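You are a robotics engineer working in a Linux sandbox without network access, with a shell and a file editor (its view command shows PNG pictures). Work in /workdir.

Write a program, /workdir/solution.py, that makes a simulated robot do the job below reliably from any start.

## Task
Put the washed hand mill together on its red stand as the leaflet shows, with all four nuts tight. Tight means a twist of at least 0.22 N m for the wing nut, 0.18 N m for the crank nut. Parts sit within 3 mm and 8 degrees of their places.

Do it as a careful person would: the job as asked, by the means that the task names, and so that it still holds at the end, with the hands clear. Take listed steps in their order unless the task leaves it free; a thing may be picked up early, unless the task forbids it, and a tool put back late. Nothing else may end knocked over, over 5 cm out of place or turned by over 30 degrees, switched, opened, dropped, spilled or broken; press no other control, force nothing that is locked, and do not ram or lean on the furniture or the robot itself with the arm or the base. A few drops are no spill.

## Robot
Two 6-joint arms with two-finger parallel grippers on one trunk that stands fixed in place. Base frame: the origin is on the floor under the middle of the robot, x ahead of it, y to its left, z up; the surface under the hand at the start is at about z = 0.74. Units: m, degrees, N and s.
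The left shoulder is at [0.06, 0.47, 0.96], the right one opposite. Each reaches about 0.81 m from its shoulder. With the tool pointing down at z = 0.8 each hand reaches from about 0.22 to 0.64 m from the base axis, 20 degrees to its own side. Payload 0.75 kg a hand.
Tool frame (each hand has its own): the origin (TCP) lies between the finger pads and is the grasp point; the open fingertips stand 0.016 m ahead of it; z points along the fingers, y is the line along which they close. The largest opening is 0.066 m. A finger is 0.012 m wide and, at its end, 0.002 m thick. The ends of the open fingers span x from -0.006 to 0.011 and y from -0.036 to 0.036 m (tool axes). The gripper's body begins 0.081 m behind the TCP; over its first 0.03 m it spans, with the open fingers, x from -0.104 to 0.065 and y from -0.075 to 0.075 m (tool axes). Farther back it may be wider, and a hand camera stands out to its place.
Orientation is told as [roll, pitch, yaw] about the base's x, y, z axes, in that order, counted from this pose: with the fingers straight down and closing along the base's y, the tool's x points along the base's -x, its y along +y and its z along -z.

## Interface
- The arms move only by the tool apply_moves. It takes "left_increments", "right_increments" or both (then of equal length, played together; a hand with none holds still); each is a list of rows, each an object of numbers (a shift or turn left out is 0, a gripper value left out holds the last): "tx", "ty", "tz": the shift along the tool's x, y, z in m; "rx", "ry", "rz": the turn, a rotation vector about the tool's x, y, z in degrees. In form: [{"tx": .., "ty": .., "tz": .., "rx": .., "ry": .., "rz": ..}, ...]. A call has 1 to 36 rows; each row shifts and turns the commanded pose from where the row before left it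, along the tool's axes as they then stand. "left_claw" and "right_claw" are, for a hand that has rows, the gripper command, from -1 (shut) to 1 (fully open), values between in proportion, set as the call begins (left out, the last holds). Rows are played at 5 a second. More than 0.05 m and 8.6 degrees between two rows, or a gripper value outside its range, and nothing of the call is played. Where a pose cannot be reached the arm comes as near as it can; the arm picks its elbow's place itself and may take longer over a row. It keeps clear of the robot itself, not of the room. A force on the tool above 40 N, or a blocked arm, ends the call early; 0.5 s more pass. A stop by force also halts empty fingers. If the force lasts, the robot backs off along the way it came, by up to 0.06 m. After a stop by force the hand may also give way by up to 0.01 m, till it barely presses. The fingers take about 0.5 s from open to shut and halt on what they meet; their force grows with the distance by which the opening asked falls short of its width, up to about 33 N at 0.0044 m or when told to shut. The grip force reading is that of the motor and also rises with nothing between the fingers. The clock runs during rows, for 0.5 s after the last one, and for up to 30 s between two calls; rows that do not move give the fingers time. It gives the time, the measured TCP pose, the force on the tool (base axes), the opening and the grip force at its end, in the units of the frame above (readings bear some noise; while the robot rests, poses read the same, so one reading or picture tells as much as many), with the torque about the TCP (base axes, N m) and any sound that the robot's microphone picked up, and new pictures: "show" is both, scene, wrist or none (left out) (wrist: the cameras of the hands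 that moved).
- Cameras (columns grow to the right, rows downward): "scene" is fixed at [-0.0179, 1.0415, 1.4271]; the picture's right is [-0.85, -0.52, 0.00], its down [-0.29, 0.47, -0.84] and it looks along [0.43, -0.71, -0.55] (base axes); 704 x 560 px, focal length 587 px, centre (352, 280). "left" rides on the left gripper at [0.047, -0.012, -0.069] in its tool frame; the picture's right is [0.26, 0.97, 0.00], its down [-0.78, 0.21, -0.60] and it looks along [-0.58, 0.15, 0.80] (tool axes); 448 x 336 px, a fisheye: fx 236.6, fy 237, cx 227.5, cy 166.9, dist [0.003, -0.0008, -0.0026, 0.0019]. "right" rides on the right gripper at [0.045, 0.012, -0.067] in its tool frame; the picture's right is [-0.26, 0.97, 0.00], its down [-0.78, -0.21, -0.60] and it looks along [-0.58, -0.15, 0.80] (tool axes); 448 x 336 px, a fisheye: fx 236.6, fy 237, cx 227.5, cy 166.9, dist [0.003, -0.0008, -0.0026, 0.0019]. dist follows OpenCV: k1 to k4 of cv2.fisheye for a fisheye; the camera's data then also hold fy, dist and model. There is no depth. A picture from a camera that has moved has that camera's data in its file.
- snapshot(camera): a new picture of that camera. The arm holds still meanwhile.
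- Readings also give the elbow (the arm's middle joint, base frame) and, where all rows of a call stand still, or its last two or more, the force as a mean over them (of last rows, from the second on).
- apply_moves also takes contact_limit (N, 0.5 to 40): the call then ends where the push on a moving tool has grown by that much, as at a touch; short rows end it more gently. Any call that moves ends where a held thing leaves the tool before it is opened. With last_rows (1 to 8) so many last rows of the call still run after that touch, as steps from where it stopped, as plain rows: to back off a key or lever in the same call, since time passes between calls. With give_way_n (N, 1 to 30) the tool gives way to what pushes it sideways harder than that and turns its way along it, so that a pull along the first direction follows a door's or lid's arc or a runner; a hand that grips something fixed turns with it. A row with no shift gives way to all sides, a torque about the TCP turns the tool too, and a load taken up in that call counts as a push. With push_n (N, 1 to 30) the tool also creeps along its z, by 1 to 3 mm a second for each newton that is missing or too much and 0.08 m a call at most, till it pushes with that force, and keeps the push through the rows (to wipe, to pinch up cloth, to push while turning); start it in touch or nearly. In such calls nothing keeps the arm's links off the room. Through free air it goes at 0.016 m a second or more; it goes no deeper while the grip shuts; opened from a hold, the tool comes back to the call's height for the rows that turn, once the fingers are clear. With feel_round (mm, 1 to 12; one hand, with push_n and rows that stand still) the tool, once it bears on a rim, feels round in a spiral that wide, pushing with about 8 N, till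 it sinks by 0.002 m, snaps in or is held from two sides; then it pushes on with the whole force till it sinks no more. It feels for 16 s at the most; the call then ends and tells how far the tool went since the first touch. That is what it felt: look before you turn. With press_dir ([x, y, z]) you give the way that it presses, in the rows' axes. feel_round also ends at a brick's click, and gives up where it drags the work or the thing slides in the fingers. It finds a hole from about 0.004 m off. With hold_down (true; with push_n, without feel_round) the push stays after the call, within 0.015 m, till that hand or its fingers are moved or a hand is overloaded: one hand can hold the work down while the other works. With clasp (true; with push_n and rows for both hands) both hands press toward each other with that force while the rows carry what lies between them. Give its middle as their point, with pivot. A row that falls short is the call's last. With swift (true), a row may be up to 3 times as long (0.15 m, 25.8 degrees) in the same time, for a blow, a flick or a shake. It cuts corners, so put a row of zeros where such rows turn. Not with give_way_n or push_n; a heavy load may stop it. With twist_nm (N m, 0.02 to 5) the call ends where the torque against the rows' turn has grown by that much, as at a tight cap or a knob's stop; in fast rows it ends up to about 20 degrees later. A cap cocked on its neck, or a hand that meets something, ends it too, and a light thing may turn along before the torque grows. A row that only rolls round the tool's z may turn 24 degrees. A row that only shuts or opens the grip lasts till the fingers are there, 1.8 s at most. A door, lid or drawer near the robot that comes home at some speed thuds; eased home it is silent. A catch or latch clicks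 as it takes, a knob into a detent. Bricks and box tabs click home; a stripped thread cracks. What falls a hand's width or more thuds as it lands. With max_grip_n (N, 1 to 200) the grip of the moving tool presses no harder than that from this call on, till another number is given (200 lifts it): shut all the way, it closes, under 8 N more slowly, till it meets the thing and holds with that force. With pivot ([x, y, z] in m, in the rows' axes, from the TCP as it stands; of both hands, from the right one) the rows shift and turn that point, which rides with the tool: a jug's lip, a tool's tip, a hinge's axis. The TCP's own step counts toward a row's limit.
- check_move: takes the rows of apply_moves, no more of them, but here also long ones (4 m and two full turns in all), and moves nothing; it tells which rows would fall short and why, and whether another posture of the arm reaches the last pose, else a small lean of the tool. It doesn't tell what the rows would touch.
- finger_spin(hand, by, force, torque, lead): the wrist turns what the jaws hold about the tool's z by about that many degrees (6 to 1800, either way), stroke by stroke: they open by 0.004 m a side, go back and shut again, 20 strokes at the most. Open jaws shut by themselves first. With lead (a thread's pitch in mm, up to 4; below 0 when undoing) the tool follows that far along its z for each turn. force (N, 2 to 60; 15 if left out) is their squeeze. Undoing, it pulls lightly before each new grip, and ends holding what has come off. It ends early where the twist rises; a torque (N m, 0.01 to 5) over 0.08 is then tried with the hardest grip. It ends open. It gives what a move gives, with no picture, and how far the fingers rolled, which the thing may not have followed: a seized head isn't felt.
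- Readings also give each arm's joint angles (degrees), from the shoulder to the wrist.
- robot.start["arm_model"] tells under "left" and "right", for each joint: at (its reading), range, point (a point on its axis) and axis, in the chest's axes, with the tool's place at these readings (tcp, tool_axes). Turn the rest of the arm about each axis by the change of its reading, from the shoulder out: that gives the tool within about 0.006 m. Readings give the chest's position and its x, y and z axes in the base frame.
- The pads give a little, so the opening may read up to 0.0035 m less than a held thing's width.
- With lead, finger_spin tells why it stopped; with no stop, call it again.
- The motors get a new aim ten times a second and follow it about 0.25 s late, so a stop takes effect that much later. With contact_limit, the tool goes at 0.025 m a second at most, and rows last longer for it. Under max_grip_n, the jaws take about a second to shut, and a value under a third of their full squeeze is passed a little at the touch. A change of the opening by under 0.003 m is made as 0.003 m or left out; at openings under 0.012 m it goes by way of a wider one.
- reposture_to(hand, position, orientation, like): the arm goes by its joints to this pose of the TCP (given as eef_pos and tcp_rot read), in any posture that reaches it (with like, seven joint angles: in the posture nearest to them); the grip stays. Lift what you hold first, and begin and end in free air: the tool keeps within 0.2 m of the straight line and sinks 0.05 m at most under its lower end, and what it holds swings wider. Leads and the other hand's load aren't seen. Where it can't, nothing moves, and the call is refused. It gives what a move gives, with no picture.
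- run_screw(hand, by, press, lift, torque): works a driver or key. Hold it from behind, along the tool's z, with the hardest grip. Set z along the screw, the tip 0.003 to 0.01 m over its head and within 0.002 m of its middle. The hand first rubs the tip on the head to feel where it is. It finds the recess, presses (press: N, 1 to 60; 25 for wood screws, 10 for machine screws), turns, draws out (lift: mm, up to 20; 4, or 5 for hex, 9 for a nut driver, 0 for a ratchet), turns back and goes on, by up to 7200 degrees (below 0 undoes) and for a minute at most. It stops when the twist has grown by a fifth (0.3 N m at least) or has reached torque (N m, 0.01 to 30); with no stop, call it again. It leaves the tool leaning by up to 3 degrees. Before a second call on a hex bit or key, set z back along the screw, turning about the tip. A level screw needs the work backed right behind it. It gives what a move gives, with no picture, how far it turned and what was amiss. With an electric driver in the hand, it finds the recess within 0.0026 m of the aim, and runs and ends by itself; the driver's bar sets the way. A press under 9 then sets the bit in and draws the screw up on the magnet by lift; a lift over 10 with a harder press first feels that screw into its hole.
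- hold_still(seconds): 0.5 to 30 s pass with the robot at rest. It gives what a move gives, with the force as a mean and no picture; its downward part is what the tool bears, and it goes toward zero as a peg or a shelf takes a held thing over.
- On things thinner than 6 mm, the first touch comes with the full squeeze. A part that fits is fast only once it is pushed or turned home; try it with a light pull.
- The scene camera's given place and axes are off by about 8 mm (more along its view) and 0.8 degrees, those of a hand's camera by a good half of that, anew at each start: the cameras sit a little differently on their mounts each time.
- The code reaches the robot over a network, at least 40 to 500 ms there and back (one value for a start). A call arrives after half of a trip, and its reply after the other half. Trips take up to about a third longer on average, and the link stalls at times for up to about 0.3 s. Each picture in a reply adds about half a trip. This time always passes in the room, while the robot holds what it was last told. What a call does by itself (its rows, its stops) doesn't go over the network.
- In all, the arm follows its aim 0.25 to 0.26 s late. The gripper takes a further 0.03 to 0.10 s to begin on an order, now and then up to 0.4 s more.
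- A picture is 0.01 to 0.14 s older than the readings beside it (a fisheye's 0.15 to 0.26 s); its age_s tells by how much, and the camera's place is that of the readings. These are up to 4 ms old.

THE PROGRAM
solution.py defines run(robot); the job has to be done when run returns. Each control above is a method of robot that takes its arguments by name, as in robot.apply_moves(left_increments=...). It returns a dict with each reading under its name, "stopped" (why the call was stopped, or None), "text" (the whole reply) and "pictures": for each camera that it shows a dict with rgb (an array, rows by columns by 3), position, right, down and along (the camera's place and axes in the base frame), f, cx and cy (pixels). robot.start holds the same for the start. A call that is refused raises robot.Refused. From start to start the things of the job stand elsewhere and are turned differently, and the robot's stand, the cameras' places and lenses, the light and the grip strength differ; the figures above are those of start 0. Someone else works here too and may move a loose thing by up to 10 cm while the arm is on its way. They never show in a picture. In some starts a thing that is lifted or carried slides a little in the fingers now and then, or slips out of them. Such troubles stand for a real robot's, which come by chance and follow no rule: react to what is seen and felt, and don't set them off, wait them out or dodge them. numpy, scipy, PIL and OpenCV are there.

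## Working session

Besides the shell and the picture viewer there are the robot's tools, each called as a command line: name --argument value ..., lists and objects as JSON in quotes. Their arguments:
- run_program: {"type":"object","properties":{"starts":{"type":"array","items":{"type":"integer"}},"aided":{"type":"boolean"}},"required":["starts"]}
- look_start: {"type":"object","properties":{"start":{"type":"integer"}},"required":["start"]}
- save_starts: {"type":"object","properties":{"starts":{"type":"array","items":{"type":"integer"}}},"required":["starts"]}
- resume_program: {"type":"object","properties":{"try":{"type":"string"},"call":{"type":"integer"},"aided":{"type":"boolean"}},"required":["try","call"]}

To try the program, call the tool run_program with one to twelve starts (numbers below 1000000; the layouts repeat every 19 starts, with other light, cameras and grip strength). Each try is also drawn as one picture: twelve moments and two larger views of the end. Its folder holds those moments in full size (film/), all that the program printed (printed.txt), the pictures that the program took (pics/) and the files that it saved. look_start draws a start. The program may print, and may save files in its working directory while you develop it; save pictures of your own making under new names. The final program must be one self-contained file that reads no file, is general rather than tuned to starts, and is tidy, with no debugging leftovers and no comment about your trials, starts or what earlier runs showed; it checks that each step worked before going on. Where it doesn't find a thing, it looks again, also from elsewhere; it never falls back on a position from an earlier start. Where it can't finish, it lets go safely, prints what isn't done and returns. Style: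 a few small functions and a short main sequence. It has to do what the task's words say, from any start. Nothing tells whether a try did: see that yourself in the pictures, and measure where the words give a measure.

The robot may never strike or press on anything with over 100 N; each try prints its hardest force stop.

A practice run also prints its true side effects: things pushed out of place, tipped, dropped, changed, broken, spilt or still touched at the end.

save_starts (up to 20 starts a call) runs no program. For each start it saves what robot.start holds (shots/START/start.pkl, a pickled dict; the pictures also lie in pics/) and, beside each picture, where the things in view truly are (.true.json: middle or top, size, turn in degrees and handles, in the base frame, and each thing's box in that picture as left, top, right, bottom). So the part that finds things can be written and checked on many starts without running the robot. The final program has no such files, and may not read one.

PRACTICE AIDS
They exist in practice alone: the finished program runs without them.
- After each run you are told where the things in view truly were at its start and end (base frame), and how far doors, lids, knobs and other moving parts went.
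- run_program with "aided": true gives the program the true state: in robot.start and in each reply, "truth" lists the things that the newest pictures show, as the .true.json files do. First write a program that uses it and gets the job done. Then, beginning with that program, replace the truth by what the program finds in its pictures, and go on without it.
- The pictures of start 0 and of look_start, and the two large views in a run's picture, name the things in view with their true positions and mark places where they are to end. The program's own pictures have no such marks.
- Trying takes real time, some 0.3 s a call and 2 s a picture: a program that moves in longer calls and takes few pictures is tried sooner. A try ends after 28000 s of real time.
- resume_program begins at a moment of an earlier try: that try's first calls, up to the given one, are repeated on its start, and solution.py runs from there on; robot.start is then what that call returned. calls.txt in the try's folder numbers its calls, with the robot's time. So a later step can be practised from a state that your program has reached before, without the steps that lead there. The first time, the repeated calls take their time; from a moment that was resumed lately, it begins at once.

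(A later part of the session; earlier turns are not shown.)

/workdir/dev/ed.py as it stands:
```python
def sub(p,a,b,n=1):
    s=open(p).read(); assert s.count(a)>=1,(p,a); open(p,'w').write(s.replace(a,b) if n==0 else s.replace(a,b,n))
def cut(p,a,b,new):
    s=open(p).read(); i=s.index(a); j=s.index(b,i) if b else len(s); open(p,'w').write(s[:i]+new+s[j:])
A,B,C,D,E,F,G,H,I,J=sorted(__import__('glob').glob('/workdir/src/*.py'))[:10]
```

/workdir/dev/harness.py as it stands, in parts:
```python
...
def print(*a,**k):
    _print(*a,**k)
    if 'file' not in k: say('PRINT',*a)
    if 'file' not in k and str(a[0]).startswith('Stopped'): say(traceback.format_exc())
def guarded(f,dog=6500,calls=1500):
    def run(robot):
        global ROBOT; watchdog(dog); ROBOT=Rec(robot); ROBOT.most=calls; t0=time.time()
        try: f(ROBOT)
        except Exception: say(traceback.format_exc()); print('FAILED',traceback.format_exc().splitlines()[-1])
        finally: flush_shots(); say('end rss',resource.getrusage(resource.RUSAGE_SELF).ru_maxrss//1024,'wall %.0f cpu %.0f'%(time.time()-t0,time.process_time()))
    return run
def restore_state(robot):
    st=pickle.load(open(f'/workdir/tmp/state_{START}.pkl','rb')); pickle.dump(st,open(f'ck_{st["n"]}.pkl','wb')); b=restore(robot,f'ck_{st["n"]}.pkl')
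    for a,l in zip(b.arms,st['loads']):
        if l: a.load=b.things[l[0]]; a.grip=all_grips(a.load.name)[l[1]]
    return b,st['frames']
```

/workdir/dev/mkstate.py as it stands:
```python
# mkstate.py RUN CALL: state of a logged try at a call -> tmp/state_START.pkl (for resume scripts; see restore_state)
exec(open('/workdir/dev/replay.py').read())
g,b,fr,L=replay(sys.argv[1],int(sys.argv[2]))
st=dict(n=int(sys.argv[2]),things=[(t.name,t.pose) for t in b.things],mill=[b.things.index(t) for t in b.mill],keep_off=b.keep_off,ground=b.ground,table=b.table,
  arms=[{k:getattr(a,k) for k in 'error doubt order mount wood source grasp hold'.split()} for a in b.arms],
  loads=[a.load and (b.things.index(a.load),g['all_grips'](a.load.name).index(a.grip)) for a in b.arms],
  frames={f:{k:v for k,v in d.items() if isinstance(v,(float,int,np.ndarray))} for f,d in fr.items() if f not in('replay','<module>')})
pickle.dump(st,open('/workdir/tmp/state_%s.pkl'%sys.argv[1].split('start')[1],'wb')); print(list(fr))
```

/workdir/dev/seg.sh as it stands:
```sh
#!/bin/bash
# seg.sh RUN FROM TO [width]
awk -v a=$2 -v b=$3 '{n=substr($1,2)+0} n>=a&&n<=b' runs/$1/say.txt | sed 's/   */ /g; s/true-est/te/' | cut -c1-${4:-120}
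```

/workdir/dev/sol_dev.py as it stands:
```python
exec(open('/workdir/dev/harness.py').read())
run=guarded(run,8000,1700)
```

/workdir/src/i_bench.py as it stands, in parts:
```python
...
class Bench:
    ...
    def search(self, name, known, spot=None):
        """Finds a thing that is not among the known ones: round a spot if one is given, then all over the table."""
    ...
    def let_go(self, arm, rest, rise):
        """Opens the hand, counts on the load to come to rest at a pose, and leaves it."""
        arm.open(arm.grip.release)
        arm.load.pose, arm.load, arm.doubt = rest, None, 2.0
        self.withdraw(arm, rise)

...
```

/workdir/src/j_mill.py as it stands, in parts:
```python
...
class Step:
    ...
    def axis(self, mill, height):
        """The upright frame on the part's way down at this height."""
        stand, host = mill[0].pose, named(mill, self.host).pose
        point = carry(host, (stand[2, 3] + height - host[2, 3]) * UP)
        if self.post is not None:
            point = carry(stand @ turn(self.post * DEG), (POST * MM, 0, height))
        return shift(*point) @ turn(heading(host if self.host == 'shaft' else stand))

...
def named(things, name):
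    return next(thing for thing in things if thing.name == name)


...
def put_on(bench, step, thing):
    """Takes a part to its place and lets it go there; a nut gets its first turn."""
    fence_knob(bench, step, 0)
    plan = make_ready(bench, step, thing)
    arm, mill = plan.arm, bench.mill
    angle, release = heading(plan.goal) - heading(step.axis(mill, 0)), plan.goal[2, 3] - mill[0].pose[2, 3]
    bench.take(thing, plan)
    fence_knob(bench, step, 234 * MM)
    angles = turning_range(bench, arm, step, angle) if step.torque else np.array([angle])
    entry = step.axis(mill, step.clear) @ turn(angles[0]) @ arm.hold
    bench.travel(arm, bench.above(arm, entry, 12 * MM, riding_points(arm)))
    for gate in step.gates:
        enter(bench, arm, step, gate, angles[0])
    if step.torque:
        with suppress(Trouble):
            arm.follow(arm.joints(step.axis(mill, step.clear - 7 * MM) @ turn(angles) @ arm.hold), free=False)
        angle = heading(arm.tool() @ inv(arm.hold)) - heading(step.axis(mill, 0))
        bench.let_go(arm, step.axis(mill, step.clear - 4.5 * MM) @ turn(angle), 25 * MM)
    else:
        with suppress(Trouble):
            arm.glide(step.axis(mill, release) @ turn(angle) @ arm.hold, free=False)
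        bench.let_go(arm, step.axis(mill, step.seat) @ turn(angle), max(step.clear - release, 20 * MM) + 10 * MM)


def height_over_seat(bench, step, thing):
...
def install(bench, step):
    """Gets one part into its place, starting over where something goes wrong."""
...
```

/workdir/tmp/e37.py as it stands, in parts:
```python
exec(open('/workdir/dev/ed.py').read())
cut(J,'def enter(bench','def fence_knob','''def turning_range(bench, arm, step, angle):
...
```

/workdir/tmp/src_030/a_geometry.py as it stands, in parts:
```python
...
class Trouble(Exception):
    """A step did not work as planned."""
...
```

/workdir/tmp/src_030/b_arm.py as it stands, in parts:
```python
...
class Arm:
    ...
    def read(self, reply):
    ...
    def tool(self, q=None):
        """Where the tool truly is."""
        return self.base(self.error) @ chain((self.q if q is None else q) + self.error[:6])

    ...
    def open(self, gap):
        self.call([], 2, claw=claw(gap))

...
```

```bash
cd /workdir && bash dev/seg.sh 032_start208 62 162 110 | grep -v "see_mill\|peck" | awk '{n=substr($1,2)+0} n>=95&&n<=121' 
```

```text
[95] glide lower [0.1 -0.0 1.9] miss [-0.1 -0.0 -1.9] 0.1deg F [3.5 -2.5 -4.2]
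[96] load bush sup 0.70/0.72 [-0.0 -0.0 0.0 0.0 -0.1 0.0] gap 31.9 te [-3.3 3.1 -0.8] tilt 1 z 59
[97] glide lower [0.1 0.1 -0.7] miss [-0.1 -0.1 0.7] 0.1deg F [-0.2 -0.1 2.1]
[98] glide lower [0.1 0.1 -7.7] miss [0.3 -0.1 6.4] 0.1deg F [-2.0 1.2 9.6]
[99] glide lower [-0.3 0.1 3.1] miss [-0.4 -0.2 -2.8] 0.1deg F [0.5 -1.8 -10.3]
[100] load bush sup 0.73/0.74 [-0.0 -0.0 0.0 0.0 -0.0 0.0] gap 31.9 te [-3.3 3.2 -1.0] tilt 1 z 58
[101] glide lower [0.4 0.1 0.3] miss [-0.4 -0.1 -0.3] 0.1deg F [1.6 -0.8 -8.4]
[102] glide lower [0.4 0.1 -6.7] miss [0.1 -0.1 5.8] 0.1deg F [-1.9 0.8 9.5]
[102] range 325
[103] glide lower [0.1 0.2 -5.8] miss [-0.3 0.2 -0.7] 0.1deg F [-0.3 0.5 0.5]
[104] glide lower [-0.1 -0.4 0.7] miss [0.3 -0.0 0.5] 0.3deg F [3.5 -1.6 -2.5]
[105] glide lower [-0.1 0.1 -0.5] miss [-0.2 -0.0 0.5] 1.4deg F [-3.6 1.9 0.0]
[105] PRINT in 0.043 11
[106] glide main [0.2 0.0 -3.0] miss [-0.2 -0.0 3.0] 1.4deg F [-0.6 0.4 3.7]
[106] PRINT depth 7.0
[107] glide main [0.2 0.0 21.0] miss [0.7 -0.3 0.4] 0.3deg F [0.6 -0.8 -2.4]
[108] glide lower [-0.7 0.3 -5.4] miss [-0.6 0.6 -1.1] 0.2deg F [-1.2 1.4 0.0]
[109] load bush sup 0.65/0.67 [-0.1 0.0 -0.0 0.0 -0.0 -0.0] gap 31.9 te [-3.6 3.1 -1.4] tilt 3 z 66
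[110] glide lower [1.1 -0.9 -1.0] miss [-0.1 0.3 0.5] 0.1deg F [0.7 -0.7 -0.6]
[111] glide lower [0.1 -0.3 -7.5] miss [0.0 0.3 3.6] 0.1deg F [-2.4 2.6 4.9]
[112] glide lower [-0.0 -0.3 5.9] miss [0.1 0.1 1.4] 0.3deg F [1.6 0.1 -2.3]
[113] load bush sup 0.64/0.69 [-0.0 0.0 -0.0 -0.0 0.0 -0.0] gap 31.9 te [-2.7 2.9 -1.3] tilt 3 z 69
[114] glide lower [-0.0 -0.0 -4.1] miss [-0.6 0.5 1.3] 0.5deg F [0.4 0.0 -0.3]
[115] glide lower [0.6 -0.5 -8.3] miss [-0.2 0.3 3.2] 0.1deg F [-3.2 0.8 4.3]
[115] range 325
[116] glide lower [0.3 -0.2 -3.2] miss [-1.2 0.1 -0.2] 0.2deg F [-1.1 0.2 -0.7]
[117] glide lower [0.9 -0.2 0.2] miss [-0.5 0.5 -0.7] 0.3deg F [3.2 -1.6 -1.6]
[118] glide lower [0.7 -0.4 0.7] miss [-0.9 0.3 -0.5] 0.2deg F [-2.5 0.9 -0.4]
[118] PRINT in 0.05 11
[119] glide lower [0.9 -0.3 3.0] miss [-0.8 0.4 -1.5] 0.3deg F [-0.7 0.4 -3.5]
[120] load bush sup 0.67/0.72 [0.0 -0.0 0.0 -0.0 -0.0 -0.0] gap 31.9 te [-2.9 2.6 -0.3] tilt 3 z 60
[121] glide lower [0.7 -0.4 -1.0] miss [-1.0 0.0 -0.3] 0.1deg F [-0.4 0.5 -0.1]
```

resume_program --try "030_start196" --call 947 --aided true

```text
start 196: the program ran to its end; ended at 2250 s after 14 calls; force stops 0; side effects: pm buffer1 on the floor; pm buffer2 on the floor; pm crank is still touched; picture: runs/033_start196/film.png
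truly, at the start (base frame, m): flanged bush middle [0.416, -0.079, 0.754], turned -40.0 degrees; mill shaft middle [0.59, 0.027, 0.825], turned -90.0 degrees; meal sweeper middle [0.448, 0.039, 0.751], turned 16.0 degrees; round grinding plate middle [0.378, 0.374, 0.749], turned -133.0 degrees; feed auger middle [0.308, 0.209, 0.76], turned -29.0 degrees; guard ring middle [0.391, 0.564, 0.76], turned 106.0 degrees; three-eared grinding plate middle [0.56, 0.445, 0.749], turned -90.0 degrees; brass spacer middle [0.639, 0.054, 0.753], turned 27.0 degrees; rubber buffer middle [0.353, -0.121, 0.744], turned -120.0 degrees; brass spacer middle [0.674, 0.108, 0.753], turned 27.0 degrees; rubber buffer middle [0.437, -0.141, 0.744], turned 29.0 degrees; brass spacer middle [0.531, -0.008, 0.753], turned 55.0 degrees; rubber buffer middle [0.622, -0.103, 0.744], turned 3.0 degrees; mill hopper middle [0.596, 0.612, 0.775], turned 165.0 degrees; mill crank middle [0.552, -0.187, 0.77], turned 156.0 degrees; wing nut middle [0.596, 0.123, 0.749], turned 127.0 degrees
truly, at the end (base frame, m): mill shaft middle [0.501, 0.21, 0.855], turned -37.0 degrees; meal sweeper middle [0.506, 0.2, 0.804], turned 26.0 degrees; round grinding plate middle [0.501, 0.21, 0.825], turned -33.0 degrees; feed auger middle [0.501, 0.21, 0.854], turned 82.0 degrees; guard ring middle [0.503, 0.21, 0.804], turned -90.0 degrees; three-eared grinding plate middle [0.489, 0.193, 0.835], turned 150.0 degrees; brass spacer middle [0.459, 0.282, 0.813], turned 101.0 degrees; rubber buffer middle [0.581, 0.21, 0.837], turned -146.0 degrees; brass spacer middle [0.582, 0.211, 0.813], turned -60.0 degrees; rubber buffer middle [0.121, 0.242, 0.004], turned 104.0 degrees; brass spacer middle [0.459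, 0.139, 0.813], turned 105.0 degrees; mill hopper middle [0.5, 0.21, 0.868], turned 87.0 degrees; mill crank middle [0.541, 0.231, 0.975], turned 28.0 degrees; wing nut middle [0.459, 0.281, 0.853], turned -83.0 degrees; wing nut middle [0.459, 0.139, 0.853], turned 115.0 degrees; wing nut middle [0.582, 0.21, 0.853], turned -27.0 degrees
in 0.185 12
depth 7.1
```

```bash
cd /workdir && cat > tmp/s6.py <<'E'
import glob,re,sys,collections
D=collections.defaultdict(list)
for f in sorted(glob.glob('runs/'+sys.argv[1]+'*/say.txt')):
    name=None;miss=None
    for l in open(f):
        m=re.search(r'\] ready ([a-z ]+) \(',l)
        if m: name=m[1]
        m=re.search(r'glide put_on \[.*\] miss \[\S+ \S+ (\S+)\]',l)
        if m: miss=float(m[1])
        m=re.search(r'\] (seated|HEIGHT) (\S+)',l)
        if m and miss is not None:
            if miss>2.8 or m[1]=='HEIGHT': D[name].append((f[5:8]+f[14:17],miss,float(m[2])))
            miss=None
for k,v in D.items(): print(k,*['%s:%.1f>%.1f'%x for x in v])
E
python3 tmp/s6.py "0[23][0349]"; bash dev/seg.sh 033_start196 940 970 110 | grep -v "see_mill\|peck"
```

```text
round plate 023137:3.4>2.1 023140:3.8>2.0 024161:3.3>1.5 024163:2.9>2.0
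auger 023137:2.9>2.5 024154:3.3>0.8 024155:3.1>1.0 024158:2.7>2.9 030196:3.9>2.1
bush 023140:4.4>9.7 024153:5.7>10.3 024161:9.3>13.4
crank 023140:3.7>0.2 024161:1.4>inf 030196:3.3>1.3
sweeper 023147:2.9>1.4 023151:4.8>1.1 024158:4.7>1.7 024170:4.9>0.7 029173:4.4>1.5 029181:4.4>-0.1 029189:4.0>-0.6 030204:0.7>inf
spacer 023147:3.4>1.7 024161:3.3>1.1 029188:2.9>0.6 030206:2.9>0.2
buffer 029174:11.1>1.5 030191:4.1>0.8 030197:3.1>1.1
eared plate 030201:3.0>2.3 030205:18.2>23.3
[948] glide lower [-0.4 0.7 7.7] miss [1.0 -1.0 -7.4] 1.1deg F [1.6 -1.4 -0.8]
[949] load crank sup 0.56/0.57 [-0.0 0.0 -0.0 0.0 0.1 -0.1] gap 24.4 te [-5.0 -2.5 -0.8] tilt 0 z 211
[949] fit look_down shaft 1 sup 0.40 [0.3 0.2 0.0 -0.0 0.0 -0.5]
[950] glide lower [-0.6 0.7 4.9] miss [-1.7 0.4 -3.5] 0.6deg F [-1.5 -0.3 -1.5]
[951] glide lower [1.7 -0.4 -3.5] miss [-0.6 -0.1 2.0] 1.1deg F [-3.0 0.5 5.2]
[952] glide lower [0.6 0.1 -4.5] miss [-0.7 -0.1 4.7] 1.2deg F [-3.4 1.6 0.6]
[953] glide lower [0.8 0.1 7.3] miss [-0.5 0.4 1.9] 0.8deg F [-4.0 2.9 -2.0]
[954] load crank sup 0.55/0.56 [-0.0 0.0 -0.0 -0.0 -0.1 -0.0] gap 24.4 te [-4.2 -3.0 -0.0] tilt 0 z 221
[954] fit look_down shaft 1 sup 0.47 [0.2 0.2 0.0 -0.0 0.0 -0.5]
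[955] glide lower [0.5 -0.3 -4.5] miss [0.1 -0.5 2.6] 0.9deg F [-2.3 1.1 -1.4]
[956] glide lower [-0.1 0.5 -9.6] miss [-0.1 -0.2 2.0] 0.5deg F [-1.8 -0.3 1.2]
[956] range 315
[957] glide lower [0.7 0.7 -2.0] miss [-0.5 -0.1 0.9] 0.4deg F [-2.7 1.0 -0.9]
[958] glide lower [-0.7 -0.7 -0.9] miss [0.4 -0.1 1.0] 0.9deg F [-2.2 -0.1 1.9]
[959] glide lower [0.2 0.4 -1.0] miss [0.6 -0.0 0.2] 0.6deg F [-1.3 0.9 -1.2]
[959] PRINT in 0.185 12
[960] glide main [-0.6 0.0 -3.7] miss [1.2 -0.4 3.1] 0.7deg F [-2.4 0.8 0.1]
[960] PRINT depth 7.1
[961] glide main [-1.1 0.3 26.9] miss [0.1 0.4 -0.1] 0.4deg F [-3.7 1.9 -2.0]
[961] end rss 146 wall 53 cpu 2
```

```bash
cd /workdir && cat > tmp/e38.py <<'E'
exec(open('/workdir/dev/ed.py').read())
sub(J,'''@ arm.hold, free=False)
        bench.let_go(arm, step.axis(mill, step.seat)''','''@ arm.hold, free=False)
        if (arm.tool() @ inv(arm.hold) - step.axis(mill, release))[2, 3] > 8 * MM:
            raise Trouble(f'the {step.name} sticks on its way down')
        bench.let_go(arm, step.axis(mill, step.seat)''')
E
python3 tmp/e38.py; ls runs/025_start171 | head -20; ls runs/025_start171/pics | wc -l; sed -n '50,53p' runs/025_start171/calls.txt | cut -c1-400; grep -h "end rss" runs/030*/say.txt; df -h /workdir | tail -1
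```

```text
calls.txt
film.png
printed.txt
solution.py
0
50 178.3 s apply_moves
51 179.1 s apply_moves
52 192.6 s apply_moves
53 194.2 s apply_moves
[989] end rss 277 wall 2783 cpu 145
[959] end rss 278 wall 2798 cpu 165
[1091] end rss 280 wall 3193 cpu 172
[1259] end rss 288 wall 3392 cpu 155
[974] end rss 423 wall 2730 cpu 177
[1002] end rss 300 wall 3014 cpu 165
[959] end rss 291 wall 2388 cpu 155
[996] end rss 288 wall 3230 cpu 182
[422] end rss 299 wall 1510 cpu 162
[1172] end rss 290 wall 3208 cpu 175
[1009] end rss 285 wall 2991 cpu 173
[1193] end rss 290 wall 3351 cpu 206
/dev/vda        252G   17G   65G  20% /ls: cannot access 'runs/025_start171/pics': No such file or directory
```

```bash
cd /workdir && export OMP_NUM_THREADS=1; python3 dev/mkstate.py 030_start201 253; cat > solution.py <<'E'
exec(open('/workdir/dev/harness.py').read())
def main(robot):
    b,fr=restore_state(robot); install(b,named(STEPS,'guard'))
run=guarded(main,1500,450)
E
(python3 dev/mock.py 8 > tmp/oA.txt 2>&1 & python3 dev/mock.py 9 > tmp/oB.txt 2>&1; wait); cat tmp/oA.txt tmp/oB.txt
```

```text
['replay', 'install', 'height_over_seat', 'close_up', 'peek', 'view_from', 'travel', 'move', 'follow', 'call', 'apply_moves']
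start 8: | bus f(bus R1.5 g0) L0.3 t0/0 d4 | sha L2.5 g1 t32/32 d0 | swe f(swe L6.6 g1) L2.7 t32/32 d12 | rou L1.8 t32/32 d0 | aug L0.9 t24/24 d0 | gua L1.7 t16/16 d12 | spa L0.2 t0/0 d0 | spa L0.1 t0/0 d0 | spa L0.0 t0/0 d0 | ear L1.3 t24/24 d0 | buf f(buf R0.9 g0) L0.4 t8/8 d4 | buf L0.3 t0/0 d2 | buf R1.6 t24/24 d4 | buf | win f(win L4.7 g1) L0.5 t8/8 d0 r80 wl2 | buf | win f(win L7.7 g2) f(win L5.2 g1) L0.5 t8/8 d0 r90 wl2 | buf | win f(win L6.2 g1) L0.4 t8/8 d0 r170 wl2 | hop L0.8 t21/22 d0 | cra f(cra R8.2 g1) L1.0 t24/24 d0 | cra f(cra R0.6 g0) L0.0 t0/0 d0 r310 wl0 wl0 The mill is put together and its four nuts are tight.
    calls 914 pics 306 rows 7849 97s rss 166
start 9: | bus R0.5 t8/8 d4 | sha R0.3 t8/8 d0 | swe R5.7 t40/40 d16 | rou L1.8 t32/32 d0 | aug R0.8 t16/16 d0 | gua L2.2 t24/24 d12 | spa R2.1 t24/24 d0 | spa R0.8 t16/16 d0 | spa R0.1 t8/8 d0 | ear L1.7 t32/32 d0 | buf R1.7 t16/16 d2 | buf R0.9 t16/16 d2 | buf R0.7 t16/16 d2 | buf | win f(win L7.3 g1) R2.6 t24/24 d0 r15 wr22 | buf | win f(win L8.1 g2) f(win L5.1 g1) R0.9 t16/16 d0 r45 wl2 | buf | win f(win R7.2 g1) f(win R4.4 g1) R0.5 t8/8 d0 r170 wr2 | hop L0.8 t22/22 d0 | cra R0.4 t16/16 d0 | cra R0.5 t16/16 d0 r135 wr8 wr8 The mill is put together and its four nuts are tight.
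    calls 843 pics 282 rows 7525 105s rss 171
```

resume_program --try "030_start201" --call 253 --aided true

```text
start 201: the program ran to its end; ended at 794 s after 28 calls; force stops 0; side effects: none; picture: runs/034_start201/film.png
truly, at the start (base frame, m): flanged bush middle [0.602, -0.092, 0.754], turned 106.0 degrees; mill shaft middle [0.54, 0.077, 0.825], turned -90.0 degrees; meal sweeper middle [0.289, 0.254, 0.751], turned 7.0 degrees; round grinding plate middle [0.43, 0.416, 0.749], turned -81.0 degrees; feed auger middle [0.294, -0.062, 0.76], turned 151.0 degrees; guard ring middle [0.365, 0.603, 0.76], turned -74.0 degrees; three-eared grinding plate middle [0.585, 0.562, 0.749], turned 0.0 degrees; brass spacer middle [0.287, 0.08, 0.753], turned -127.0 degrees; rubber buffer middle [0.579, 0.149, 0.744], turned -32.0 degrees; brass spacer middle [0.648, 0.115, 0.753], turned 69.0 degrees; rubber buffer middle [0.331, 0.023, 0.744], turned 10.0 degrees; brass spacer middle [0.329, 0.156, 0.753], turned -12.0 degrees; rubber buffer middle [0.359, -0.062, 0.744], turned 150.0 degrees; mill hopper middle [0.52, 0.727, 0.775], turned 171.0 degrees; mill crank middle [0.494, -0.104, 0.77], turned 21.0 degrees; wing nut middle [0.277, 0.152, 0.749], turned -58.0 degrees
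truly, at the end (base frame, m): mill shaft middle [0.449, 0.26, 0.855], turned -91.0 degrees; round grinding plate middle [0.45, 0.26, 0.825], turned 28.0 degrees; feed auger middle [0.449, 0.26, 0.854], turned -150.0 degrees; guard ring middle [0.453, 0.26, 0.804], turned -87.0 degrees; three-eared grinding plate middle [0.585, 0.562, 0.749], turned 0.0 degrees; brass spacer middle [0.287, 0.08, 0.753], turned -127.0 degrees; rubber buffer middle [0.579, 0.149, 0.744], turned -32.0 degrees; brass spacer middle [0.648, 0.115, 0.753], turned 69.0 degrees; rubber buffer middle [0.331, 0.023, 0.744], turned 10.0 degrees; brass spacer middle [0.329, 0.156, 0.753], turned -12.0 degrees; rubber buffer middle [0.359, -0.062, 0.744], turned 150.0 degrees; mill hopper middle [0.52, 0.727, 0.775], turned 171.0 degrees; mill crank middle [0.494, -0.104, 0.77], turned 21.0 degrees; wing nut middle [0.277, 0.152, 0.749], turned -58.0 degrees; wing nut middle [0.636, 0.308, 0.749], turned 102.0 degrees; wing nut middle [0.524, 0.349, 0.749], turned -173.0 degrees
```

```bash
cd /workdir && cp dev/sol_dev.py solution.py; awk 'length>120' src/*.py
```

```text
(no output)
```

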